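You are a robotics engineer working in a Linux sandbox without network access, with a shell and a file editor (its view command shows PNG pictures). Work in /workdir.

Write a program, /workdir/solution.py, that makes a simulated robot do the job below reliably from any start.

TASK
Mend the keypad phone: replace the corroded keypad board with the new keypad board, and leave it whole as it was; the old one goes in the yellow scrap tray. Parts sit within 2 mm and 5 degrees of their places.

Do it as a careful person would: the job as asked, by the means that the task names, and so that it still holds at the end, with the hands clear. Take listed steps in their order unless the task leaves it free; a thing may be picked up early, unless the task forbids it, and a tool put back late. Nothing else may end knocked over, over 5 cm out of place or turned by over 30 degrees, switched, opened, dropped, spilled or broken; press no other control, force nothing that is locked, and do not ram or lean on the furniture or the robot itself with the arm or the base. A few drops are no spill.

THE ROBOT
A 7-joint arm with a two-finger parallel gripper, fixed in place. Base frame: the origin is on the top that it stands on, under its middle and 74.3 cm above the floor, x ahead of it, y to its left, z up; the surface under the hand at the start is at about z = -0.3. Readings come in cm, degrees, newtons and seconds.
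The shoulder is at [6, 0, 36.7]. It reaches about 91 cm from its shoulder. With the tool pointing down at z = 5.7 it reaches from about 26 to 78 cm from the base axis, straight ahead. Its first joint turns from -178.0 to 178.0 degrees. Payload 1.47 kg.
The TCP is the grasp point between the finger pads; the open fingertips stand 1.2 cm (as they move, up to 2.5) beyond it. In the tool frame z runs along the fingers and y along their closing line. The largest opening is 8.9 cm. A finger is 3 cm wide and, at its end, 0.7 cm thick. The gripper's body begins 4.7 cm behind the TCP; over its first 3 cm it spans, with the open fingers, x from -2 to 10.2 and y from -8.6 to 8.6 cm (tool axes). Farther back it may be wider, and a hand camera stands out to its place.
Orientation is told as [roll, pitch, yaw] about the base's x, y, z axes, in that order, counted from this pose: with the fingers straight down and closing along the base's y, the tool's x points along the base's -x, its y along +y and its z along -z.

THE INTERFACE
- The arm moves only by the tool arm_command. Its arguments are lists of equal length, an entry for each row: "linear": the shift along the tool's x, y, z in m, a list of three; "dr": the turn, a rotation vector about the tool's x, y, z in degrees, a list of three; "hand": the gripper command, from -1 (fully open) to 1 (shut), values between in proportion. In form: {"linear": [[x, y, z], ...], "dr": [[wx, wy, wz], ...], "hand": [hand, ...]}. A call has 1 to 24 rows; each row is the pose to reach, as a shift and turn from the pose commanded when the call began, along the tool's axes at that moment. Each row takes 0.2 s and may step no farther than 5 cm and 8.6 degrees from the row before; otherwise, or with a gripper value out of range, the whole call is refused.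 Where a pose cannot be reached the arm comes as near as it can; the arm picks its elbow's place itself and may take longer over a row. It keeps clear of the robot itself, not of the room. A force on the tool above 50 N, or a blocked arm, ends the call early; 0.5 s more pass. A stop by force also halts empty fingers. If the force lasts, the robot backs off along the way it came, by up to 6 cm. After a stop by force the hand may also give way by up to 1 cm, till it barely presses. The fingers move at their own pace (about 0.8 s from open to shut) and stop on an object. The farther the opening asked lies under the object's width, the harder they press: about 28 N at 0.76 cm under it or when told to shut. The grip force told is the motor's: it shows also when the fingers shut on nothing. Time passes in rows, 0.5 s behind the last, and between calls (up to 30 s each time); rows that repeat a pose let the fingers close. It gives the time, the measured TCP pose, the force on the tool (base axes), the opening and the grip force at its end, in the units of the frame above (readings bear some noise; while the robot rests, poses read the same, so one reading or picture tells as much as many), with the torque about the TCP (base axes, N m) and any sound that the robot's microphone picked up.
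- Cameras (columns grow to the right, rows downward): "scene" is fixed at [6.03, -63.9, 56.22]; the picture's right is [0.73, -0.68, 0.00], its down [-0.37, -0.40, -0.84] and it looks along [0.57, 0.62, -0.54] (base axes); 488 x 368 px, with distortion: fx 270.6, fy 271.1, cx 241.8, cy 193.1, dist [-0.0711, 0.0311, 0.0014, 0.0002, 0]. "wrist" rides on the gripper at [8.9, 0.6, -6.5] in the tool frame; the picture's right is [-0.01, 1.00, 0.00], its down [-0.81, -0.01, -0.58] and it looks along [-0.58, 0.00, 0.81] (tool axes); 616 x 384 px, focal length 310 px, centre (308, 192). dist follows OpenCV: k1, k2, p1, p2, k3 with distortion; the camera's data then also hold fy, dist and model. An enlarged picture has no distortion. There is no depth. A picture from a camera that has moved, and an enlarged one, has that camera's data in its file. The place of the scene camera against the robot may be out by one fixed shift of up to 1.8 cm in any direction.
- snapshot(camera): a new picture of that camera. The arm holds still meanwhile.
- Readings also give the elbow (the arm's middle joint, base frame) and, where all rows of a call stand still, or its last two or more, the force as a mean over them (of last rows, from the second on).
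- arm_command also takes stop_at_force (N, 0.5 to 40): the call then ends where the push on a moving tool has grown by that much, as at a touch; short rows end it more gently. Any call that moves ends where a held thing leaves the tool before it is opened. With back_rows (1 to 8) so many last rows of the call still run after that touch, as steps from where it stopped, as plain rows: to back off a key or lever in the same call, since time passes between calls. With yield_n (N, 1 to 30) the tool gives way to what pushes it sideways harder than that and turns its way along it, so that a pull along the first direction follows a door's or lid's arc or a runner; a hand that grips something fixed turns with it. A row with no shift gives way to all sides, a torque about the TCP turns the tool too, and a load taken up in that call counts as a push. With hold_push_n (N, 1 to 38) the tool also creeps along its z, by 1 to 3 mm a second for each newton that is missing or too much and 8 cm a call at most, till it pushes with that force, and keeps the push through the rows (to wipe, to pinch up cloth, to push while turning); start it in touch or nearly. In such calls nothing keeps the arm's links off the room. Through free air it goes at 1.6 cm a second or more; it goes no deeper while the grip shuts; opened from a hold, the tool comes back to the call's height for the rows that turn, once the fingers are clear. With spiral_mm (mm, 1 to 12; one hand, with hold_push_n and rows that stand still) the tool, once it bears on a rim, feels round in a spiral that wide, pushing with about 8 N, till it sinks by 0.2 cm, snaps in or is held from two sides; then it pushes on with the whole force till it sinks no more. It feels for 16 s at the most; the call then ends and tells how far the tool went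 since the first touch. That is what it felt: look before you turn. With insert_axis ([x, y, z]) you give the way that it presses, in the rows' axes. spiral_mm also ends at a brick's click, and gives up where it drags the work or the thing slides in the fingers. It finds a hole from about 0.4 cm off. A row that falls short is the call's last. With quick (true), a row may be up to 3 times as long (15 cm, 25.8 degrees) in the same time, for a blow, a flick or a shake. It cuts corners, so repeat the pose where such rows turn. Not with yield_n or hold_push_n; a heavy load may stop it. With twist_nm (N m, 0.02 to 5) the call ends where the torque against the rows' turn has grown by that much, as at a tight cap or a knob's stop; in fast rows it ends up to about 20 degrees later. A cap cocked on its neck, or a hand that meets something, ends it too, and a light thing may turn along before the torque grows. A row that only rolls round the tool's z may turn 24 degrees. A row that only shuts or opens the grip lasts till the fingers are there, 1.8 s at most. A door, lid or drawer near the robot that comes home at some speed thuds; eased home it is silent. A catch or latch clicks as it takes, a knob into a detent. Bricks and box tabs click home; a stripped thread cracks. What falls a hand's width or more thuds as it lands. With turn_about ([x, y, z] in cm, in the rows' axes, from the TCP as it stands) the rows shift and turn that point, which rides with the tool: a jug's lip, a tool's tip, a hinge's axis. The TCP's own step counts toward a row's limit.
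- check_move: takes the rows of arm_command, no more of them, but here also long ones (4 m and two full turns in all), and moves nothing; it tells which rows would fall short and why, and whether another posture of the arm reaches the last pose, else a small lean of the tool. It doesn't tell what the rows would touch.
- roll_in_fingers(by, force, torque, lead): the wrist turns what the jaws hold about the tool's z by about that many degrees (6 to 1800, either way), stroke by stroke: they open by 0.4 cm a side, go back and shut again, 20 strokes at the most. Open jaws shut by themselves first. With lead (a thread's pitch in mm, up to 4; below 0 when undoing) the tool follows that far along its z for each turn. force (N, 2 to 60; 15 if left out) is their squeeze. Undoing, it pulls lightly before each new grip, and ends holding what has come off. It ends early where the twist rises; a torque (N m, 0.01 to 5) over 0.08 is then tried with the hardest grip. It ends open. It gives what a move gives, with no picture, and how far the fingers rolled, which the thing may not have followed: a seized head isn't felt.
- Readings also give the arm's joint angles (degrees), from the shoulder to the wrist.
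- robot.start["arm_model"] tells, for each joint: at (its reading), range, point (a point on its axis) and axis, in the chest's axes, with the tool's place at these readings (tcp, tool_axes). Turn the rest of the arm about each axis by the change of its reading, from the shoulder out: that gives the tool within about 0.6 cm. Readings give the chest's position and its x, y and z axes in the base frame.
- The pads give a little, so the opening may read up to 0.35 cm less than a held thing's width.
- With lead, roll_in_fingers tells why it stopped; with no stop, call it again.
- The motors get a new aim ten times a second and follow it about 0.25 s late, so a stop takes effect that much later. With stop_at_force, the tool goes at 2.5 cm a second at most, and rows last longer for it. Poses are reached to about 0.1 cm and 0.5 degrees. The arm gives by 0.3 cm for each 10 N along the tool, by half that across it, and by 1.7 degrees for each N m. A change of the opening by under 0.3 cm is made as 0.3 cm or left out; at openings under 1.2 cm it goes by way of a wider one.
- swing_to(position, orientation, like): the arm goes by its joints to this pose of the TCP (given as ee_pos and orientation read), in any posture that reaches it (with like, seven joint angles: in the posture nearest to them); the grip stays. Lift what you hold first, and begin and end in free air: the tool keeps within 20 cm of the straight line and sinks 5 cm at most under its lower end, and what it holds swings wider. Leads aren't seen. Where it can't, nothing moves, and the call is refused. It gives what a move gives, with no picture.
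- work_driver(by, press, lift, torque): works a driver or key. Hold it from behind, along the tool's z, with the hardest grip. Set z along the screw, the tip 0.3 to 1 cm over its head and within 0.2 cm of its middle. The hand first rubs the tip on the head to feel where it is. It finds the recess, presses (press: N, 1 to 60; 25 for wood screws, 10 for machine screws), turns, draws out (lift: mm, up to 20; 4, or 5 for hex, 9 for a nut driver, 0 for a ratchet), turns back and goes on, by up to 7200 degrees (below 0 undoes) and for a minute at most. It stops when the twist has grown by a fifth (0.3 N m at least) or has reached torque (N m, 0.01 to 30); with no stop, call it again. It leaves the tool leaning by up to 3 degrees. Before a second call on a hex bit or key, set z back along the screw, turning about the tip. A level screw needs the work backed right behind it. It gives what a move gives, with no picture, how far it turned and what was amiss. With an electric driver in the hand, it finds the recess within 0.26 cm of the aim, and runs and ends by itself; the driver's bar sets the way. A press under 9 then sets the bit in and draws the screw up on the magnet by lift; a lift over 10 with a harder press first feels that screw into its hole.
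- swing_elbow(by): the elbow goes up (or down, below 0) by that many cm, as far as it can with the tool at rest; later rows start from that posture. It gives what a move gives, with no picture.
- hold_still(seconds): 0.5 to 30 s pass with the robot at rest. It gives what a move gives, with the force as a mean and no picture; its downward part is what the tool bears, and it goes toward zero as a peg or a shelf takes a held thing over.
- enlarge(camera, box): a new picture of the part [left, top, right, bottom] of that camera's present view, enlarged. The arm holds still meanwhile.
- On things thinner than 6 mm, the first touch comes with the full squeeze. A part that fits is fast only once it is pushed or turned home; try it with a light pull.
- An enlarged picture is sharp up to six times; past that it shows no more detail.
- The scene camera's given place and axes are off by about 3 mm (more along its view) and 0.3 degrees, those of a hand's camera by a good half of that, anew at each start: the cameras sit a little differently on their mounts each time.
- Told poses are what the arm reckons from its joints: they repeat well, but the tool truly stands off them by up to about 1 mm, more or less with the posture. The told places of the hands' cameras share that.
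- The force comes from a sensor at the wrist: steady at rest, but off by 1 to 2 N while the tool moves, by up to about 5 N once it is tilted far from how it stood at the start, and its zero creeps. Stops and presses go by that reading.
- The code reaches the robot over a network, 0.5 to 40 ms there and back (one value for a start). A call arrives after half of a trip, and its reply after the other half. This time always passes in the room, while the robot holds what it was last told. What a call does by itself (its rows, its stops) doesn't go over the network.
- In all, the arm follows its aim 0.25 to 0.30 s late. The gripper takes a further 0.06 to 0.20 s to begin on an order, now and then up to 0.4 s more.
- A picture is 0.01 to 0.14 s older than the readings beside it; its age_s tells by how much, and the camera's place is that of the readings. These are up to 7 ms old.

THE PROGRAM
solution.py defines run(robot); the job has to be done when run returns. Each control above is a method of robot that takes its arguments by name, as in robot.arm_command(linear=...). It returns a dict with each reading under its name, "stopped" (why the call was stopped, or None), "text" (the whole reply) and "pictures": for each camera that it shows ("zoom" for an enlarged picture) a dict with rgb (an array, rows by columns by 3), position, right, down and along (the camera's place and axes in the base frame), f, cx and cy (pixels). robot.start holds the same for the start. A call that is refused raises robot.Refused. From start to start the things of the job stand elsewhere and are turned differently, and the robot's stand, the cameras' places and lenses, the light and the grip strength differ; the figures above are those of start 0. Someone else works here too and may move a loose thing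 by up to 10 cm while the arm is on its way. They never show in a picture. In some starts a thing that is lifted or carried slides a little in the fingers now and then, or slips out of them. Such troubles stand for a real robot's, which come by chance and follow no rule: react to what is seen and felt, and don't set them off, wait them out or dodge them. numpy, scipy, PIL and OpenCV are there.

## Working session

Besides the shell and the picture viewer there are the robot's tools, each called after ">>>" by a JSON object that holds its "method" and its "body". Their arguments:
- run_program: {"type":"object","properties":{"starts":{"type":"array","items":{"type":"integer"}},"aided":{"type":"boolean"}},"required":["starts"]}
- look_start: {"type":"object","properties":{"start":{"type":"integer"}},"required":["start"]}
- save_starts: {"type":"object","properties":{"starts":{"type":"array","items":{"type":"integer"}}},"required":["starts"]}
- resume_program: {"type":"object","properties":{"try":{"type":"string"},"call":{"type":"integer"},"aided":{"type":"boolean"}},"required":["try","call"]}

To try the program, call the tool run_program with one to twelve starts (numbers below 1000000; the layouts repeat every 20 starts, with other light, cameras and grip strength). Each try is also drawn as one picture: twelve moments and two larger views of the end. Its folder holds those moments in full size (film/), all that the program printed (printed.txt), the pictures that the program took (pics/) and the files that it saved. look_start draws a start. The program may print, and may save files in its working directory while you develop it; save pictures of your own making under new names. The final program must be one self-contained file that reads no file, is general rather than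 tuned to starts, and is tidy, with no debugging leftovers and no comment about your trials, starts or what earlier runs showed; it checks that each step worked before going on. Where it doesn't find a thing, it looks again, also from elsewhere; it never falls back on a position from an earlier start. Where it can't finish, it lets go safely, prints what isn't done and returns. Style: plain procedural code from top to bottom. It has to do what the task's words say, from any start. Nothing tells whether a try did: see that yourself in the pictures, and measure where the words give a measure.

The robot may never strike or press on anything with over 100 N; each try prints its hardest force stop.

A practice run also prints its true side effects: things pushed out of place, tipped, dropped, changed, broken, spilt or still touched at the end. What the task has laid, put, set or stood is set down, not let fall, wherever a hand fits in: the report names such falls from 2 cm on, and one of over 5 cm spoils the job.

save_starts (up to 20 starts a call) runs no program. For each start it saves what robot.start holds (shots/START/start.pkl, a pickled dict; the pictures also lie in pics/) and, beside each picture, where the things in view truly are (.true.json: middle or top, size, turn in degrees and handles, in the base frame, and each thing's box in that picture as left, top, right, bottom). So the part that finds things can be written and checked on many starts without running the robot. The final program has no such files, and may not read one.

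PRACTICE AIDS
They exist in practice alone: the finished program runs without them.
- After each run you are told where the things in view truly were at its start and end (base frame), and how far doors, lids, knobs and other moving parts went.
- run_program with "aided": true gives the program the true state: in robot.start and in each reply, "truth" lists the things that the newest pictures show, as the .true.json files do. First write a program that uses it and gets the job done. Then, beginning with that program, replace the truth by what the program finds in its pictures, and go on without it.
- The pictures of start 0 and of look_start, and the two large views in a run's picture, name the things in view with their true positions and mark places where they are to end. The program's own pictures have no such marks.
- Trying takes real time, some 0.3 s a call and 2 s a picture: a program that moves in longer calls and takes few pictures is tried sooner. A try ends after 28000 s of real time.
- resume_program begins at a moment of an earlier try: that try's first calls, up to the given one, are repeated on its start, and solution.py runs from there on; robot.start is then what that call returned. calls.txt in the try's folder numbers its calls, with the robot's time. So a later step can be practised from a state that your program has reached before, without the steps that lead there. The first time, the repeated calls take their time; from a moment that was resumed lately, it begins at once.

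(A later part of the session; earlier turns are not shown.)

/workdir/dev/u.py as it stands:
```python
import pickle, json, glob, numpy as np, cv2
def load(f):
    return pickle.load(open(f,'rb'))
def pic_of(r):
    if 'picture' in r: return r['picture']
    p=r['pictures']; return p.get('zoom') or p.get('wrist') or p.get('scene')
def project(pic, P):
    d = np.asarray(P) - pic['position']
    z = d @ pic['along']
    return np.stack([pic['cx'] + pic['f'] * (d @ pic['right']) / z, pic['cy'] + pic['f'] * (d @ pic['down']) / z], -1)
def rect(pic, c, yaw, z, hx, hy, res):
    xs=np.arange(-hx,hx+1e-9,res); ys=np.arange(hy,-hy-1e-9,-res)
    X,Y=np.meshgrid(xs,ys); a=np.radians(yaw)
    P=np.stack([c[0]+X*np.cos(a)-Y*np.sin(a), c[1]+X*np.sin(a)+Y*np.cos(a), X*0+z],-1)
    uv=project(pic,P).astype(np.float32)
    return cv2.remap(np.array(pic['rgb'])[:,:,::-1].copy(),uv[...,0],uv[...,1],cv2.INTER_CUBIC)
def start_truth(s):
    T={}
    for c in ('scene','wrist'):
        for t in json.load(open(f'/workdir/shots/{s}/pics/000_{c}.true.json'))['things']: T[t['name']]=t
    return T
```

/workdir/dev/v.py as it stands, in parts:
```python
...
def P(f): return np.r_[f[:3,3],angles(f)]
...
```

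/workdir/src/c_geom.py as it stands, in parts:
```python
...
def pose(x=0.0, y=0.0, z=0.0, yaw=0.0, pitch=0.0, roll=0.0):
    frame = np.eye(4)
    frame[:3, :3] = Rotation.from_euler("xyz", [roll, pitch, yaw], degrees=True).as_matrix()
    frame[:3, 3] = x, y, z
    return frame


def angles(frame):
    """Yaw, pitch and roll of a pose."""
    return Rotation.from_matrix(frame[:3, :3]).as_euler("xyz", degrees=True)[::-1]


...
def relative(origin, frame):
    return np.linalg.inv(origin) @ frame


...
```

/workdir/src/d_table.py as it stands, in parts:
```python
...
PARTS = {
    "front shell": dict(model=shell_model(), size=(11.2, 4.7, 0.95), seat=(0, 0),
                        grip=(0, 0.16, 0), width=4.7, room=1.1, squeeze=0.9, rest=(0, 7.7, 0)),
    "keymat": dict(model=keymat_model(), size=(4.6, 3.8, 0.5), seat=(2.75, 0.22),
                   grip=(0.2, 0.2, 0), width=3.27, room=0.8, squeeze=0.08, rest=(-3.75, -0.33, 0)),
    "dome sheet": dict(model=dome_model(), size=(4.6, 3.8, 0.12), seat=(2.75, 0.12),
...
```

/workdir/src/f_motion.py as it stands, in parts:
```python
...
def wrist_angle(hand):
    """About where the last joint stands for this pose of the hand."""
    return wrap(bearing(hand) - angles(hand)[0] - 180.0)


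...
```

```bash
cd /workdir && cat dev/m_orbit.py dev/m.py dev/pm.py dev/v.py
```

```text
def orbit(arm, name, frame, size):
    tag(name+'_orb')
    for hand in sorted([frame @ pose(yaw=90*q) for q in range(4)], key=wrist_angle):
        hand = hand @ pose(yaw=wrist_angle(hand) - np.clip(wrist_angle(hand), -140, 140))
        travel(arm, raised(hand, 5.5)); look(arm, corners(frame, size, .5))
    travel(arm, raised(frame, 5.5) @ facing(frame)); raise_elbow(arm)

def move_part(arm, name, guess, target, orb=True):
    part = arm['parts'][name]; part['turn'] = facing(guess, target)
    if orb: set_gap(arm, 8.9); orbit(arm, name.split()[-1], guess, part['size'])
    tag(name.split()[-1])
    f, q = inspect(arm, part, guess)
    wide, narrow = part['width'] + part['room'], part['width'] - part['squeeze']
    if part['squeeze'] < .1: rehearse_grip(arm, wide, narrow)
    set_gap(arm, wide)
    hand = f @ part['grip'] @ part['turn']
    settle(arm, raised(hand, 1.0), .05, .1); settle(arm, hand, .025, .02); brief(arm, 'settled')
    set_gap(arm, narrow); brief(arm, 'grip')
    held = relative(hand_pose(arm['reading']), f)
    glide(arm, raised(arm['aim'], 1.3), .15); brief(arm, 'lift')
    h = in_hand(arm, part, held); show_truth(name, 'corroded')
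    if h is None: return
    hand = target @ np.linalg.inv(h)
    travel(arm, raised(hand, .6), 1.5); in_hand(arm, part, h)
    touch(arm, 1.0, 1.5); brief(arm, 'down'); log(P(relative(target, hand_pose(arm['reading']) @ h)))
    set_gap(arm, wide); glide(arm, raised(arm['aim'], 1.5), .5)
    inspect(arm, part, target); show_truth(name)

def run(robot):
    arm = restore(robot); s = arm['scale']
    tag('mat'); m, M = find_mat(arm)
    arm['mat'] = m; arm['stretch'] = np.r_[extent(M)[:2]/extent(mat_model())[:2], 1]
    parts = arm['parts'] = sized_parts(s)
    move_part(arm, 'front shell', arm['phone'], m @ pose(*(parts['front shell']['rest'] * arm['stretch'])), False)
    travel(arm, raised(arm['phone'], 6)); checkpoint(arm, 'shell')
    board = arm['phone'] @ parts['old board']['seat']
    move_part(arm, 'keymat', board @ parts['keymat']['seat'], m @ pose(*(parts['keymat']['rest'] * arm['stretch'])))
    travel(arm, raised(arm['phone'], 6)); checkpoint(arm, 'keymat')
    set_gap(arm, 8.9); orbit(arm, 'sheet', board @ parts['dome sheet']['seat'], parts['dome sheet']['size'])
    move_part(arm, 'display', board @ parts['display']['seat'], m @ pose(*(parts['display']['rest'] * arm['stretch'])))
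    set_gap(arm, 8.9); orbit(arm, 'earpiece', board @ parts['earpiece']['seat'], (1.5,3.5,.3))
    travel(arm, raised(arm['phone'], 6)); checkpoint(arm, 'display')

def run(robot):
    arm = restore(robot); s = arm['scale']
    parts = arm['parts'] = sized_parts(s)
    board = arm['phone'] @ parts['old board']['seat']
    part = parts['dome sheet']; part['turn'] = pose(); tag('dome')
    f = board @ part['seat']; bm = parts['old board']['model'][180:]
    for sq in (0.05, 0.11):
      wide, narrow = part['width'] + part['room'], part['width'] - sq
      travel(arm, raised(f, 4)); rehearse_grip(arm, wide, narrow); set_gap(arm, wide)
      for tipz in (0.0, -0.02, -0.04, -0.06, -0.08, -0.11, -0.15) * 2:
        hand = raised(f @ pose(.1), tipz + tip_length(part['width']))
        glide(arm, raised(hand, .6), .5)
        v = look(arm, corners(f, part['size'], 1.2))
        b, q = fit([v], bm, board, [.02, 1, 1e-3, .01, .01, 1], .1); d, q2 = fit([v], part['model'], f, [1, 1, 1e-3, .01, .01, 10], .15)
        settle(arm, hand, .025, .015, .15, 40); r0 = arm['reading']
        set_gap(arm, narrow); r1 = arm['reading']
        glide(arm, raised(arm['aim'], 0.33 + max(0, -tipz-.06)), .1); r2 = arm['reading']
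        look(arm, corners(f, part['size'], .5)); T = _N['truth']
        rel = lambda r: P(relative(raised(b @ part['seat'], tip_length(part['width'])), hand_pose(r)))[[1,2,3,4,5]]
        log(tipz, P(relative(board, b))[[1,3]], P(relative(b, d))[[1,3]], 'H', rel(r0), rel(r1)[[1,4]], r1['ft_force'][2], r1['finger_gap'], r1['grasp_force'], r2['grasp_force'], T['white dome sheet']['foot_top_z'], T['corroded keypad board']['foot_top_z'])
        glide(arm, raised(hand, .1), .2); set_gap(arm, wide)
import sys,cv2,numpy as np,glob
from u import *
R,cols,sc=sys.argv[1],int(sys.argv[2]),float(sys.argv[3])
fs=[f for p in sys.argv[4:] for f in sorted(glob.glob(f'/workdir/runs/{R}*/*{p}.pkl'))]
w,h=int(616*sc),int(384*sc)
M=np.zeros(((len(fs)+cols-1)//cols*h,cols*w,3),np.uint8)
for k,f in enumerate(fs):
    i=cv2.resize(np.array(pic_of(load(f))['rgb'])[:,:,::-1],(w,h),interpolation=cv2.INTER_CUBIC if sc>1 else cv2.INTER_AREA)
    cv2.putText(i,f.split('/')[-1][:-4],(3,14),0,0.5,(255,0,255),1)
    M[k//cols*h:k//cols*h+h,k%cols*w:k%cols*w+w]=i
cv2.imwrite('/workdir/pics/m.png',M)
import sys; sys.path.insert(0,'/workdir/dev')
from u import load, pic_of, glob
for f in sorted(glob.glob('/workdir/src/*.py')): exec(compile(open(f).read(),f,'exec'))
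np.set_printoptions(precision=3,suppress=True,linewidth=150)
def V(pat, corr=None):
    out=[]
    for f in sorted(glob.glob('/workdir/runs/'+pat+'.pkl')):
        r=load(f); v=make_view(r['picture'],r['hand'],r['gap'],r['correction'] if corr is None else corr) if 'picture' in r else make_view(pic_of(r), pose(*r['ee_pos'],*r['orientation'][::-1]), r['finger_gap'], np.eye(4) if corr is None else corr); v['name']=f.split('/')[-1][:-4]; v['r']=r; out.append(v)
    return out
def P(f): return np.r_[f[:3,3],angles(f)]
def draw(view, items, k=2):
    im=cv2.resize((view['rgb']*(0.6+0.4*view['free'][...,None])+40*(1-view['free'][...,None])).astype(np.uint8)[:,:,::-1],None,fx=k,fy=k,interpolation=cv2.INTER_CUBIC)
    for model,frame in items:
        pts,err,sl,cl=edge_errors(view,model,frame,TIGHT)
        for p,e,c in zip(project(view,apply(frame,pts)),err,cl):
            cv2.circle(im,tuple(np.round((p+.5)*k-.5).astype(int)),1 if k<2 else 2,(255,120,0) if abs(e)<.02 and c>.3 else (255,0,255),-1)
    cv2.putText(im,view.get('name',''),(3,14),0,.5,(255,0,255),1)
    return im
def grid(view, frame, hx, hy, cell, s=1):
    im,_=plan_view(view,frame,max(hx,hy)*s,cell*s); n=len(im)//2; im=im.astype(np.uint8)[:,:,::-1].copy(); o=im.copy()
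    for t in np.arange(-20,20,.5):
        k=int(round(n+t/cell)); col=(255,255,0) if t%1==0 else (255,0,255)
        cv2.line(o,(k,0),(k,2*n),col,1); cv2.line(o,(0,k),(2*n,k),col,1)
    im=cv2.addWeighted(im,.7,o,.3,0); a,b=int(hx/cell),int(hy/cell)
    return im[n-b:n+b,n-a:n+a]
def mont(ims,cols,f='/workdir/pics/m.png'):
    h=max(i.shape[0] for i in ims); w=max(i.shape[1] for i in ims); M=np.zeros(((len(ims)+cols-1)//cols*h,cols*w,3),np.uint8)
    for k,i in enumerate(ims): M[k//cols*h:k//cols*h+i.shape[0],k%cols*w:k%cols*w+i.shape[1]]=i
    cv2.imwrite(f,M)
def refine(groups, fn, par, fixed=(), iters=10, w0=.12, spread=(1,1,1,.2,.2,10)):
    """groups: list of [views, frame, scale]; fn(**par)->model"""
    names=[k for k in par if k not in fixed]; par=dict(par); p0=dict(par); n=len(names)
    st=[g[1] for g in groups]
    for w in np.r_[np.geomspace(w0,TIGHT,iters),TIGHT,TIGHT]:
        M=fn(**par); dM=[fn(**{**par,k:par[k]+1e-7}) for k in names]; rows=[]
        for gi,(vs,f,s) in enumerate(groups):
            for v in vs:
                pts,err,sl,cl=edge_errors(v,scaled(M,s),f,w)
                allp,sh=seen_edges(scaled(M,s),f,v); sh&=sample(v['free'],project(v,apply(f,allp))[None])[0]>.99
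                J=np.zeros((len(err),n+6*len(groups)))
                for j,m in enumerate(dM):
                    if m.shape!=M.shape: continue
                    d=(seen_edges(scaled(m,s),f,v)[0]-allp)[sh]/1e-7
                    J[:,j]=((d@f[:3,:3].T)*sl).sum(1)
                J[:,n+6*gi:n+6*gi+6]=pose_slopes(pts,sl,f); rows.append((J,err,cl))
        sp=np.r_[np.full(n,.3),np.tile(np.r_[spread[:3],np.radians(spread[3:])],len(groups))]
        dr=np.r_[[par[k]-p0[k] for k in names],np.concatenate([offset(a,g[1]) for a,g in zip(st,groups)])]
        step=robust_step(*map(np.concatenate,zip(*rows)),w,dr,sp)
        for j,k in enumerate(names): par[k]+=step[j]
        for gi,g in enumerate(groups): g[1]=g[1]@nudge(step[n+6*gi:n+6*gi+6])
    print(', '.join(f'{k}={v:.3f}' for k,v in par.items()))
    for vs,f,s in groups:
        print(' pose',P(f))
        for v in vs:
            f2,q=fit([v],scaled(fn(**par),s),f,[1,1,.001,.01,.01,10],.06); print('   ',v['name'],P(relative(f,f2))[[0,1,3]],round(q,2))
    return par
```

```bash
cd /workdir && cat dev/tail.py dev/u.py; ls runs | tail -30; cat runs/022_start7/log.txt; cat runs/025_start7/log.txt | cut -c1-230
```

```text
_run = run
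def run(robot):
    _run(_Spy(robot))
import pickle, json, glob, numpy as np, cv2
def load(f):
    return pickle.load(open(f,'rb'))
def pic_of(r):
    if 'picture' in r: return r['picture']
    p=r['pictures']; return p.get('zoom') or p.get('wrist') or p.get('scene')
def project(pic, P):
    d = np.asarray(P) - pic['position']
    z = d @ pic['along']
    return np.stack([pic['cx'] + pic['f'] * (d @ pic['right']) / z, pic['cy'] + pic['f'] * (d @ pic['down']) / z], -1)
def rect(pic, c, yaw, z, hx, hy, res):
    xs=np.arange(-hx,hx+1e-9,res); ys=np.arange(hy,-hy-1e-9,-res)
    X,Y=np.meshgrid(xs,ys); a=np.radians(yaw)
    P=np.stack([c[0]+X*np.cos(a)-Y*np.sin(a), c[1]+X*np.sin(a)+Y*np.cos(a), X*0+z],-1)
    uv=project(pic,P).astype(np.float32)
    return cv2.remap(np.array(pic['rgb'])[:,:,::-1].copy(),uv[...,0],uv[...,1],cv2.INTER_CUBIC)
def start_truth(s):
    T={}
    for c in ('scene','wrist'):
        for t in json.load(open(f'/workdir/shots/{s}/pics/000_{c}.true.json'))['things']: T[t['name']]=t
    return T
007_start4
008_start5
009_start4
010_start7
011_start7
012_start7
013_start7
014_start7
015_start7
016_start4
016_start7
017_start7
018_start7
019_start100
019_start101
019_start102
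019_start103
019_start104
019_start105
019_start106
019_start108
019_start109
019_start110
020_start103
020_start7
021_start7
022_start7
023_start7
024_start7
025_start7
[50|3] hunt spare mat 0.7 0.96 [  64.289   25.455    0.871 -131.609] None
[55|4]   measure [ 0.    -0.032  0.016] 0.68 free [-0.026  0.002  0.025  0.017 -0.023  0.242] 0.67
[74|4] settled [50.95, 11.98, 4.22] [0.0, 0.1, -131.5] F [-0.5, -0.2, 0.4] gap 6.07 grip 0.0 []
[75|4] grip [50.98, 11.96, 4.24] [0.0, 0.1, -131.5] F [0.7, -0.8, 0.8] gap 4.92 grip 23.9 []
[76|4] lift [50.87, 12.0, 5.48] [0.0, 0.1, -131.5] F [-0.6, -0.5, 0.0] gap 4.92 grip 23.9 ['heard: pop']
[78|5]   measure [0.023 0.033 0.061] 0.61 free [-0.002 -0.001  0.006  0.009  0.106 -0.031] 0.62
[78|5]    TRUE red front shell [51.0, 12.0, 3.6] [11.7, 4.9, 1.0] -132.0 0 [3.1, 4.1]
[78|5]    TRUE corroded keypad board [51.0, 11.9, 2.4] [10.9, 4.2, 0.5] -132.0 0 [2.1, 2.6]
[83|6]   measure [-0.037 -0.019  0.024] 0.63 free [ 0.032  0.001 -0.013  0.     0.059 -0.031] 0.65
[84|6] down [70.1, 20.34, 3.3] [0.0, 0.1, -131.5] F [-0.1, -0.3, 0.5] gap 4.92 grip 24.3 ['stopped in row 9: the force on the tool changed by as much as was asked; the commanded pos']
[84|6] [-0.013  0.035 -0.04   0.077  0.001 -0.   ]
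[89|7]   measure [-0.072  0.015  0.11 ] 0.65 free [ 0.052  0.006 -0.044  0.     0.053  0.286] 0.7
[89|7]    TRUE red front shell [70.1, 20.3, 1.3] [11.7, 4.9, 1.0] -132.0 0 [0.8, 1.8]
[105|11] elbow before [4.5, 24.0, 7.5, 134.3, -8.1, 22.2, -29.4]
[106|11] [4.5, 24.0, 7.5, 134.3, -8.1, 22.2, -29.4] [48.97, 9.82, 7.82] [0.0, -0.1, -131.8] F [0.1, 0.0, 0.3] gap 8.84 grip 0.0 ['out of reach, approached as far as the arm can: row 1']
[108|12]   measure [-0.063 -0.008 -0.021] 0.74 free [ 0.062  0.004 -0.08   0.008 -0.294  0.037] 0.8
[119|12]   rehearsed 3 3.351 3.33
[133|12] settled [48.96, 9.72, 5.01] [0.0, -0.1, -131.8] F [0.0, -0.3, 0.2] gap 4.22 grip 0.0 []
[134|12] grip [48.97, 9.7, 5.02] [-0.1, 0.1, -131.6] F [-0.2, 0.0, 0.2] gap 3.37 grip 1.1 []
[135|12] lift [48.97, 9.68, 6.33] [-0.1, 0.1, -131.6] F [0.1, -0.3, 0.0] gap 3.37 grip 0.9 []
[137|13]   measure [0.055 0.013 0.044] 0.69 free [ 0.097  0.003 -0.096  0.07  -0.698  0.037] 0.74
[137|13]    TRUE rubber keymat [49.1, 9.8, 3.9] [4.8, 4.0, 0.5] -132.0 0 [3.6, 4.2]
[137|13]    TRUE corroded keypad board [51.0, 11.9, 2.4] [10.9, 4.2, 0.5] -132.0 0 [2.1, 2.6]
[143|14]   measure [-0.057  0.022 -0.065] 0.69 free [ 0.131  0.002 -0.132  0.114 -0.687 -0.062] 0.78
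[144|14] down [66.23, 28.16, 3.48] [-0.1, 0.0, -131.6] F [-0.1, -0.3, 0.7] gap 3.37 grip 0.2 ['stopped in row 11: the force on the tool changed by as much as was asked; the commanded po']
[144|14] [ 0.014 -0.016 -0.074  0.023 -0.1   -0.   ]
[149|15]   measure [-0.076 -0.031 -0.015] 0.69 free [ 0.089 -0.    -0.117  0.053 -0.14  -0.071] 0.84
[149|15]    TRUE rubber keymat [66.3, 28.3, 1.1] [4.8, 4.0, 0.5] -132.0 0 [0.8, 1.4]
[165|19] elbow before [3.9, 24.4, 7.8, 134.4, -8.8, 21.3, -28.9]
[166|19] [3.9, 24.4, 7.8, 134.4, -8.8, 21.3, -28.9] [49.07, 9.81, 7.58] [0.1, 0.3, -131.8] F [-0.1, -0.1, 0.5] gap 8.88 grip 0.0 ['out of reach, approached as far as the arm can: row 1']
[181|23] elbow before [9.1, 29.3, 6.6, 125.1, -7.3, 25.9, -27.1]
[182|23] [9.1, 29.2, 6.5, 125.2, -7.4, 25.9, -27.0] [52.37, 13.47, 7.6] [0.0, 0.0, -131.5] F [0.0, 0.0, 0.7] gap 8.88 grip 0.0 ['out of reach, approached as far as the arm can: row 1']
[184|24]   measure [-0.015 -0.005  0.01 ] 0.84 free [ 0.062 -0.005 -0.078  0.052 -0.157  0.035] 0.93
[192|24] settled [52.39, 13.53, 4.71] [0.0, 0.0, -131.5] F [-0.1, -0.3, 0.5] gap 4.39 grip 0.0 []
[193|24] grip [52.4, 13.53, 4.71] [0.0, 0.0, -131.5] F [0.0, -0.4, 0.4] gap 3.56 grip 17.9 []
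[194|24] lift [52.37, 13.51, 6.08] [0.0, 0.0, -131.5] F [0.0, -0.4, 0.5] gap 3.56 grip 17.7 []
[196|25]   measure [-0.057  0.005  0.09 ] 0.83 free [ 0.044  0.001 -0.031  0.059  0.262  0.111] 0.96
[196|25]    TRUE corroded keypad board [51.0, 11.9, 2.4] [10.9, 4.2, 0.5] -132.0 0 [2.1, 2.6]
[196|25]    TRUE small display [52.4, 13.5, 3.8] [4.4, 3.6, 0.4] -132.0 0 [3.6, 3.9]
[201|26]   measure [-0.009 -0.012  0.033] 0.81 free [ 0.055  0.002 -0.041 -0.006  0.27   0.048] 0.97
[202|26] down [60.07, 32.64, 3.32] [0.0, 0.0, -131.5] F [0.0, -0.2, 1.0] gap 3.56 grip 18.1 ['stopped in row 11: the force on the tool changed by as much as was asked; the commanded po']
[202|26] [-0.051 -0.003 -0.049  0.1    0.     0.   ]
[207|27]   measure [-0.051  0.032  0.073] 0.74 free [ 0.078 -0.003 -0.094  0.099  0.034  0.073] 0.93
[207|27]    TRUE small display [60.1, 32.6, 1.0] [4.4, 3.6, 0.4] -132.0 0 [0.8, 1.2]
[222|31] elbow before [8.8, 32.3, 8.6, 119.7, -9.3, 28.6, -23.9]
[223|31] [8.9, 32.3, 8.6, 119.7, -9.3, 28.6, -23.9] [54.14, 15.48, 7.59] [-0.1, 0.1, -131.7] F [0.0, -0.3, 0.9] gap 8.88 grip 0.1 ['out of reach, approached as far as the arm can: row 1']
[159|1]   rehearsed 1 3.937 3.93
[171|3] 0.0 [-0.033  0.008] [0.017 0.17 ] H [0.026 0.012 0.001 0.2   0.   ] [0.002 0.   ] 0.7 3.93 0.1 0.1 [2.2, 2.3] [2.1, 2.6]
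[217|5] -0.02 [-0.036  0.058] [ 0.002 -0.033] H [ 0.008 -0.018 -0.049  0.2    0.   ] [-0.018  0.   ] 0.6 3.93 0.0 0.1 [2.2, 2.3] [2.1, 2.6]
[238|7] -0.04 [-0.021  0.014] [-0.001 -0.048] H [ 0.042 -0.028 -0.005  0.2   -0.   ] [-0.018 -0.   ] 1.4 3.93 0.4 0.1 [2.2, 2.3] [2.1, 2.6]
[264|9] -0.06 [-0.017  0.137] [0.001 0.015] H [-0.012 -0.068 -0.329  0.    -0.   ] [-0.018  0.   ] 2.3 3.93 0.4 0.6 [2.5, 2.9] [2.1, 2.6]
[279|11] -0.08 [-0.041  0.067] [-0.003  1.089] H [ 0.031 -0.078 -0.258 -0.     0.1  ] [-0.018  0.   ] 2.0 3.96 0.2 0.1 [2.2, 2.3] [2.1, 2.6]
[295|13] -0.11 [-0.038  0.154] [-0.035  0.089] H [ 0.023 -0.118 -0.146 -0.2   -0.1  ] [-0.058 -0.1  ] 2.4 3.96 0.6 0.2 [2.6, 3.0] [2.1, 2.6]
[336|15] -0.15 [-0.021  0.063] [0.033 0.015] H [ 0.016 -0.148  0.046  0.1   -0.1  ] [-0.068  0.   ] 3.3 3.96 0.6 0.0 [2.6, 2.9] [2.1, 2.6]
[360|17] 0.0 [-0.004 -0.109] [0.028 0.26 ] H [0.038 0.012 0.118 0.1   0.   ] [0.012 0.   ] 0.6 3.96 0.2 0.0 [2.2, 2.4] [2.1, 2.6]
[380|19] -0.02 [-0.031 -0.114] [0.027 0.254] H [ 0.051 -0.028  0.122  0.1   -0.   ] [-0.018 -0.4  ] 0.8 3.96 0.1 0.1 [2.2, 2.3] [2.1, 2.6]
[405|21] -0.04 [-0.016 -0.144] [0.024 0.285] H [ 0.03  -0.038  0.152  0.1   -0.   ] [-0.028 -0.   ] 1.2 3.96 0.1 0.1 [2.2, 2.3] [2.1, 2.6]
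[422|23] -0.06 [ 0.013 -0.058] [0.002 0.066] H [-0.008 -0.048  0.067  0.2    0.   ] [-0.028 -0.3  ] 1.2 3.96 0.3 0.1 [2.2, 2.3] [2.1, 2.6]
[438|25] -0.08 [-0.021 -0.107] [0.002 0.076] H [ 0.027 -0.068  0.115  0.2    0.1  ] [-0.038  0.1  ] 2.1 3.96 0.1 0.1 [2.2, 2.3] [2.1, 2.6]
[453|27] -0.11 [-0.026  0.039] [0.023 0.124] H [ 0.012 -0.118 -0.03  -0.1    0.1  ] [-0.148 -0.2  ] 0.8 3.99 0.7 0.3 [2.1, 3.0] [2.0, 3.3]
[465|29] -0.15 [-0.033  0.047] [-0.015 -0.961] H [ 0.038 -0.138 -0.138 -0.3   -0.1  ] [ 0.002 -0.4  ] 2.4 3.93 0.1 0.1 [2.2, 2.3] [2.1, 2.6]
[485|29]   rehearsed 5 3.877 3.89
[502|31] 0.0 [0.012 0.013] [ 0.001 -0.216] H [-0.032  0.002 -0.204  0.1    0.   ] [0.002 0.   ] 0.8 3.89 0.1 0.1 [2.2, 2.3] [2.1, 2.6]
[512|33] -0.02 [-0.013  0.013] [0.014 0.08 ] H [ 0.014 -0.008 -0.204  0.1    0.   ] [-0.008  0.   ] 1.1 3.93 0.9 0.1 [2.2, 2.4] [2.1, 2.6]
[534|35] -0.04 [-0.006 -0.059] [-0.005 -0.138] H [ 0.001 -0.048 -0.132  0.1    0.   ] [0.032 0.1  ] 2.9 3.93 0.7 0.1 [2.2, 2.4] [2.1, 2.6]
[572|37] -0.06 [-0.018 -0.15 ] [0.043 0.206] H [ 0.014 -0.068 -0.142  0.2    0.1  ] [0.062 0.3  ] 3.1 3.93 0.5 0.5 [2.2, 2.9] [2.0, 3.2]
[586|39] -0.08 [-0.056 -0.041] [-0.006 -1.251] H [ 0.08  -0.068 -0.15   0.2   -0.   ] [ 0.032 -0.   ] 3.4 3.89 0.8 0.1 [2.2, 2.4] [2.1, 2.6]
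[598|41] -0.11 [-0.056 -0.013] [-0.026 -0.596] H [ 0.07  -0.108 -0.179  0.2    0.   ] [-0.008  0.4  ] 3.7 3.89 0.6 0.1 [2.2, 2.8] [2.1, 2.6]
[608|43] -0.15 [0.002 0.031] [0.063 0.773] H [-0.01  -0.148 -0.222  0.1    0.1  ] [0.012 0.2  ] 3.9 3.93 1.0 0.1 [2.2, 2.3] [2.1, 2.6]
[621|45] 0.0 [-0.004  0.007] [0.04 0.62] H [ 0.005  0.002 -0.099 -0.2   -0.1  ] [ 0.032 -0.1  ] 1.5 3.89 0.2 0.1 [2.2, 2.3] [2.1, 2.6]
[639|47] -0.02 [-0.    -0.135] [0.05  0.295] H [ 0.022 -0.008  0.244  0.     0.1  ] [0.082 0.2  ] 3.7 3.89 0.1 0.1 [2.2, 2.3] [2.1, 2.6]
[667|49] -0.04 [-0.005 -0.043] [-0.023 -0.427] H [ 0.023 -0.028  0.051 -0.    -0.1  ] [ 0.012 -0.1  ] 1.9 3.89 0.3 0.0 [2.2, 2.3] [2.1, 2.6]
[693|51] -0.06 [-0.029  0.016] [0.013 0.076] H [-0.001 -0.048 -0.007  0.    -0.1  ] [0.022 0.   ] 2.7 3.93 1.3 0.1 [2.2, 2.3] [2.1, 2.6]
[703|53] -0.08 [-0.044 -0.009] [ 0.022 -0.256] H [ 0.031 -0.068  0.018  0.    -0.1  ] [ 0.022 -0.2  ] 3.3 3.89 0.5 0.0 [2.2, 2.4] [2.1, 2.6]
[721|55] -0.11 [0.002 0.201] [-0.051 -0.192] H [-0.035 -0.098 -0.193  0.    -0.1  ] [0.012 0.3  ] 3.5 3.89 0.4 0.0 [2.2, 2.4] [2.1, 2.6]
[734|57] -0.15 [-0.013  0.064] [0.061 0.227] H [ 0.018 -0.158 -0.055 -0.    -0.1  ] [ 0.052 -0.   ] 1.1 3.89 0.1 0.2 [2.2, 2.3] [2.1, 2.6]
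```

View /workdir/start0/pics/000_scene.png

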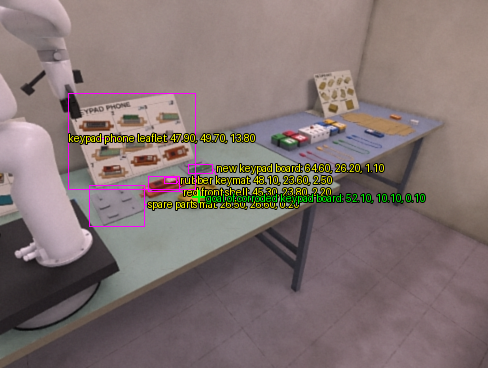

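```bash
cd /workdir && ls runs/022_start7 && python dev/pm.py 022 3 0.8 sheet_orb keymat_orb earpiece_orb
```

```text
001_x.pkl
002_mat.pkl
003_mat.pkl
004_shell.pkl
005_shell.pkl
006_shell.pkl
007_shell.pkl
008_keymat_orb.pkl
009_keymat_orb.pkl
010_keymat_orb.pkl
011_keymat_orb.pkl
012_keymat.pkl
013_keymat.pkl
014_keymat.pkl
015_keymat.pkl
016_sheet_orb.pkl
017_sheet_orb.pkl
018_sheet_orb.pkl
019_sheet_orb.pkl
020_display_orb.pkl
021_display_orb.pkl
022_display_orb.pkl
023_display_orb.pkl
024_display.pkl
025_display.pkl
026_display.pkl
027_display.pkl
028_earpiece_orb.pkl
029_earpiece_orb.pkl
030_earpiece_orb.pkl
031_earpiece_orb.pkl
calls.txt
film
film.png
log.txt
pics
printed.txt
solution.py
state_display_224.st
state_keymat_150.st
state_shell_90.st
```

View /workdir/pics/m.png

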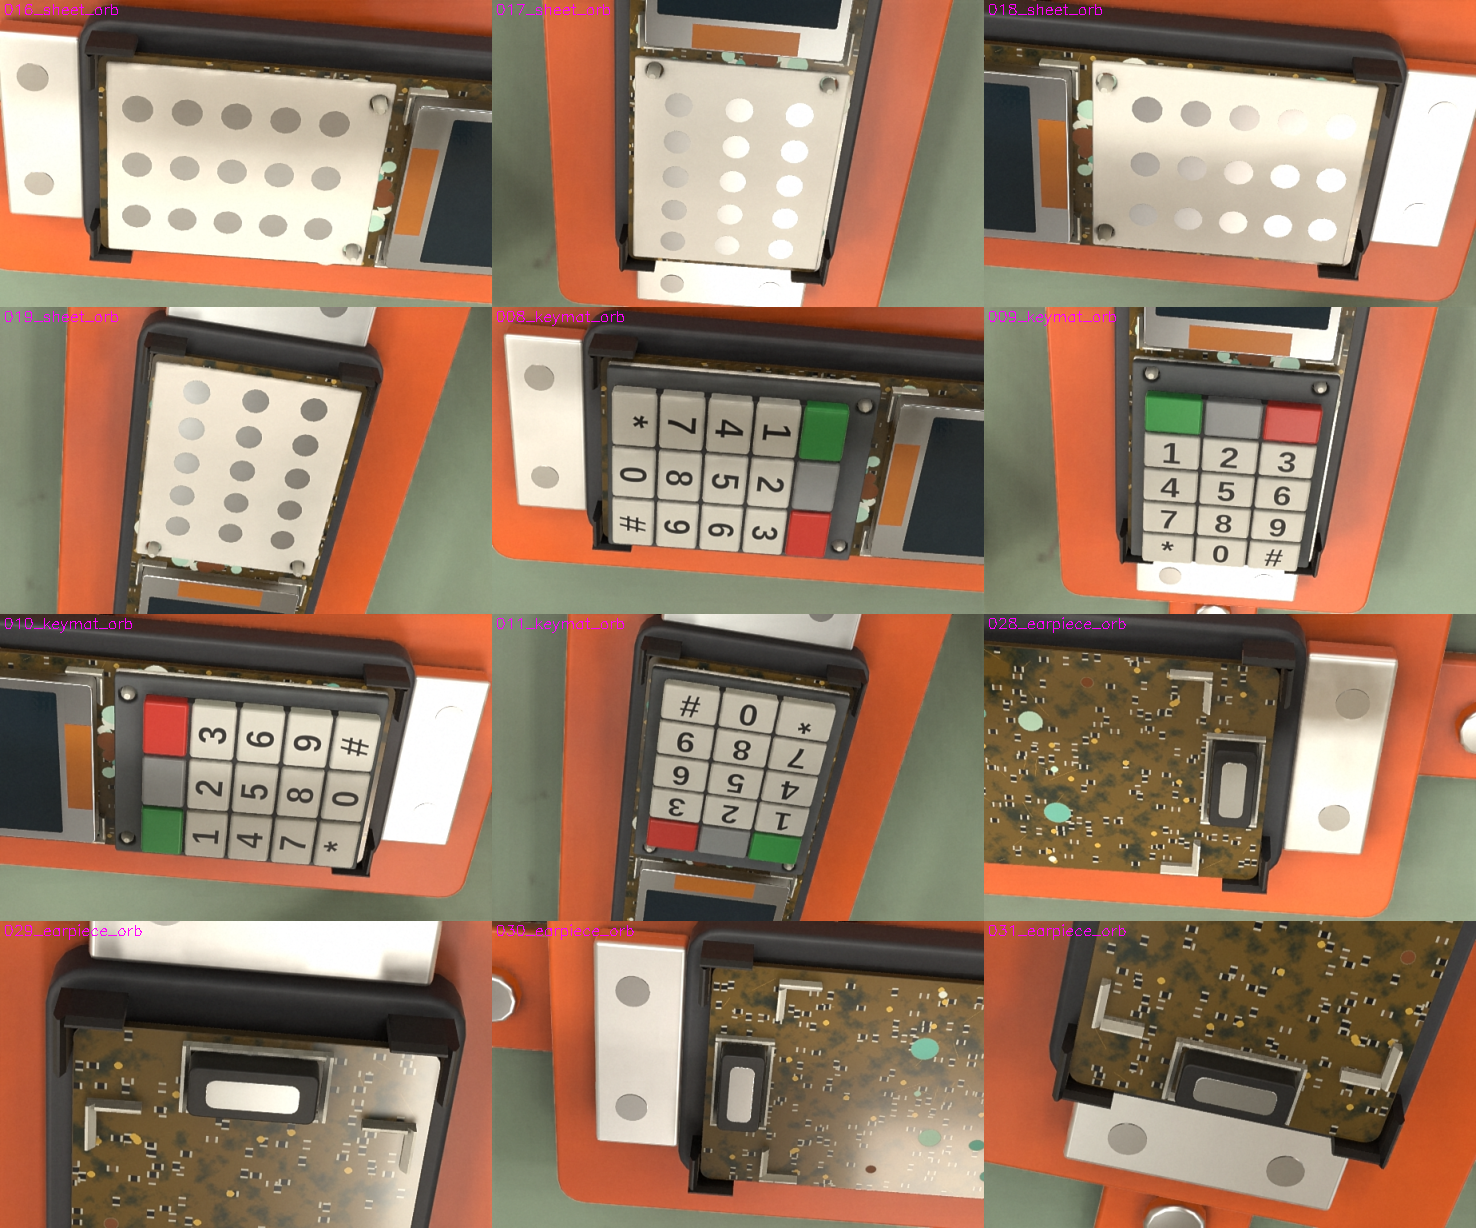

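```bash
cd /workdir && cat > dev/t_reach.py <<'E'
from v import *
from u import start_truth
for s in range(20):
    T=start_truth(s)
    if s==0: print({k:list(v.items())[:6] for k,v in T.items() if 'mat' in k or 'tray' in k})
    def F(n):
        if n not in T: return None
        t=T[n]; v=list(t.values()); return pose(*v[1], v[3])
    def d(f): return '   --     ' if f is None else f"r{np.hypot(f[0,3]-6,f[1,3]):3.0f} w{wrist_angle(f):5.0f}"
    ph=F('red front shell'); m=F('spare parts mat')
    out=[s, 'ph',d(ph)]
    if m is not None and ph is not None:
        m=pose(*m[:3,3],angles(ph)[0])
        out+=['mat',relative(ph,m)[:2,3].round()]+[d(m@pose(*p['rest'])) for p in PARTS.values() if 'rest' in p]
    nb=F('new keypad board'); tr=F('yellow scrap tray')
    out+=['nb',d(nb), None if nb is None or ph is None else P(relative(ph,nb))[[0,1,3]].round(),'tr',d(tr), None if tr is None or ph is None else P(relative(ph,tr))[[0,1,3]].round()]
    print(*out)
E
cd dev && python t_reach.py
```

```text
{'rubber keymat': [('name', 'rubber keymat'), ('centre', [48.1, 23.6, 2.5]), ('size', [4.6, 3.8, 0.5]), ('yaw', -6.0), ('tilt', 0), ('foot_top_z', [2.3, 2.8])], 'yellow scrap tray': [('name', 'yellow scrap tray'), ('top', [52.1, 10.1, 0.1]), ('size', [12.8, 7.3]), ('yaw', 15.0)], 'spare parts mat': [('name', 'spare parts mat'), ('centre', [26.5, 26.6, 0.2]), ('size', [14.2, 21.9, 1.2]), ('yaw', -6.0), ('tilt', 0), ('foot_top_z', [-0.3, 0.8])]}
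0 ph r 46 w -143 mat [-19.   1.] r 40 w -116 r 31 w -116 r 35 w -127 r 25 w -126 r 30 w -129 nb r 64 w -150 [19.  4.  0.] tr r 47 w  177 [  8. -13.  21.]
1 ph r 51 w  -28 nb r 36 w  -45 [21.  4. -5.] tr r 36 w    6 [ 10. -14. -23.]
2 ph r 41 w  -23 nb r 26 w  -47 [21.  3. -3.] tr r 17 w  -42 [ 21. -10.  22.]
3 ph r 46 w  -23 mat [-19.   1.] r 67 w  -23 r 68 w  -16 r 61 w  -18 r 65 w   -9 r 62 w  -12 nb r 29 w  -46 [22.  3.  1.] tr r 31 w  -14 [ 12. -17.  12.]
4 ph r 47 w -147 nb r 69 w -154 [23.  4.  0.] tr r 57 w -173 [15. -8. 11.]
5 ph r 48 w  -22 nb r 31 w  -42 [21.  2.  2.] tr r 38 w   33 [  6. -21. -27.]
6 ph r 36 w  -27 mat [-19.   1.] r 56 w  -26 r 57 w  -17 r 50 w  -19 r 54 w   -9 r 51 w  -13 nb r 22 w  -59 [20.  3.  1.] tr r 22 w  -16 [ 10. -11.   3.]
7 ph r 47 w  -33 mat [-19.   1.] r 67 w  -30 r 67 w  -23 r 60 w  -26 r 64 w  -17 r 61 w  -20 nb r 34 w  -64 [21.  4.  5.] tr r 32 w   28 [  9. -14. -48.]
8 ph r 47 w -149 mat [-19.   1.] r 39 w -123 r 31 w -125 r 35 w -135 r 25 w -137 r 30 w -138 nb r 67 w -159 [20.  5.  5.] tr r 59 w  171 [ 18. -17.  16.]
9 ph r 38 w  -30 mat [-19.   1.] r 59 w  -28 r 59 w  -19 r 52 w  -22 r 56 w  -12 r 53 w  -16 nb r 27 w  -58 [19.  4. -0.] tr r 21 w    5 [ 13. -14. -19.]
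10 ph r 42 w  -23 mat [-19.   1.] r 63 w  -23 r 64 w  -15 r 56 w  -17 r 61 w   -8 r 58 w  -11 nb r 27 w  -47 [20.  3.  3.] tr r 24 w   34 [ 15. -17. -32.]
11 ph r 45 w  -26 mat [-19.   1.] r 66 w  -26 r 67 w  -18 r 59 w  -20 r 64 w  -12 r 61 w  -15 nb r 30 w  -44 [22.  4. -7.] tr r 34 w   -7 [  7. -15.  -2.]
12 ph r 50 w  -29 mat [-19.   1.] r 71 w  -28 r 71 w  -21 r 64 w  -23 r 67 w  -15 r 64 w  -18 nb r 36 w  -46 [18.  2. -1.] tr r 24 w  -18 [ 21. -15.  -4.]
13 ph r 47 w  -25 nb r 30 w  -46 [25.  4. -7.] tr r 24 w  -21 [ 20. -11.  -0.]
14 ph r 46 w  -19 mat [-19.   1.] r 66 w  -21 r 68 w  -14 r 60 w  -15 r 65 w   -7 r 62 w  -10 nb r 32 w  -40 [18.  4.  2.] tr r 24 w  -13 [20. -8. -5.]
15 ph r 49 w -147 nb r 69 w -158 [21.  3.  4.] tr r 63 w -149 [ 21. -15. -20.]
16 ph r 54 w -149 nb r 70 w -159 [18.  2.  4.] tr r 65 w -169 [ 17. -13.   2.]
17 ph r 46 w  -26 mat [-19.   1.] r 67 w  -26 r 67 w  -18 r 60 w  -21 r 64 w  -12 r 61 w  -15 nb r 33 w  -48 [18.  2.  3.] tr r 32 w  -25 [  9. -16.  18.]
18 ph r 45 w  -27 mat [-19.   1.] r 66 w  -27 r 66 w  -19 r 59 w  -21 r 63 w  -13 r 60 w  -16 nb r 24 w  -34 [ 24.  -2. -16.] tr r 35 w  -28 [  5. -12.  14.]
19 ph r 44 w  -22 mat [-19.   1.] r 65 w  -23 r 66 w  -15 r 59 w  -17 r 63 w   -8 r 60 w  -11 nb r 26 w  -44 [25.  4. -7.] tr r 31 w   39 [ 10. -19. -35.]
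```

```bash
cd /workdir && cat > dev/t_leaf.py <<'E'
from v import *
from u import start_truth
for s in range(20):
    T=start_truth(s)
    F=lambda t: pose(*list(t.values())[1], t['yaw'])
    ph=F(T['red front shell'])
    print(s, *[f"{k[:14]} {P(relative(ph,F(t)))[:4].round(1)} {t['size']}" for k,t in T.items() if 'leaflet' in k or 'mat' in k.split()])
E
cd dev && python t_leaf.py | head -12; cd ..; python dev/pm.py 022 2 1 002_mat 003_mat 007_shell 015_keymat
```

```text
0 spare parts ma [-19.    0.8  -2.    0. ] [14.2, 21.9, 1.2] keypad phone l [-0.1 26.  11.6  0. ] [44.7, 20.5, 28.2]
1
2 keypad phone l [-0.  26.3 10.5 -1. ] [41.8, 19.2, 26.4] circuit board  [20.9  7.2 -2.1 -3. ] [14.5, 14.9, 1.2]
3 spare parts ma [-19.    0.9  -1.9   0. ] [12.6, 24.1, 1.1]
4
5
6 spare parts ma [-19.    0.8  -1.9  -0. ] [13.4, 23.4, 1.2] circuit board  [20.1  6.  -1.9  1. ] [13.3, 13.6, 1.3]
7 circuit board  [20.6  7.6 -2.1  5. ] [14.3, 14.8, 1.1] spare parts ma [-19.1   0.9  -2.1   0. ] [12.6, 23.2, 1.2] keypad phone l [-0.7 27.6 11.3  1. ] [44.3, 20.3, 28.0]
8 spare parts ma [-19.1   1.1  -2.    0. ] [13.6, 23.2, 1.1] small parts ma [-38.5   1.2  -2.    0. ] [14.2, 26.6, 1.2] keypad phone l [-0.  26.7 10.2 -1. ] [40.6, 18.6, 25.7] smartphone lea [-58.9  27.6  10.2   0. ] [40.6, 18.6, 25.7]
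9 spare parts ma [-19.1   0.8  -2.   -0. ] [13.6, 22.8, 1.2] circuit board  [18.9  7.7 -2.1 -0. ] [13.4, 13.8, 1.1] keypad phone l [ 2.5 27.  11.3  2. ] [44.2, 20.3, 27.9]
10 circuit board  [19.4  6.2 -1.7  3. ] [14.2, 14.6, 1.2] keypad phone l [-0.3 26.2 10.5  1. ] [40.6, 18.6, 25.6] spare parts ma [-19.    0.9  -1.8   0. ] [12.9, 22.0, 1.1]
11 spare parts ma [-19.    1.   -2.1  -0. ] [14.1, 23.0, 1.2] keypad phone l [-8.1 27.5 11.4 -2. ] [44.5, 20.4, 28.1] circuit board  [22.   6.9 -2.1 -7. ] [13.0, 13.4, 1.1] small parts ma [-38.5   1.   -2.1  -0. ] [15.1, 26.6, 1.2]
```

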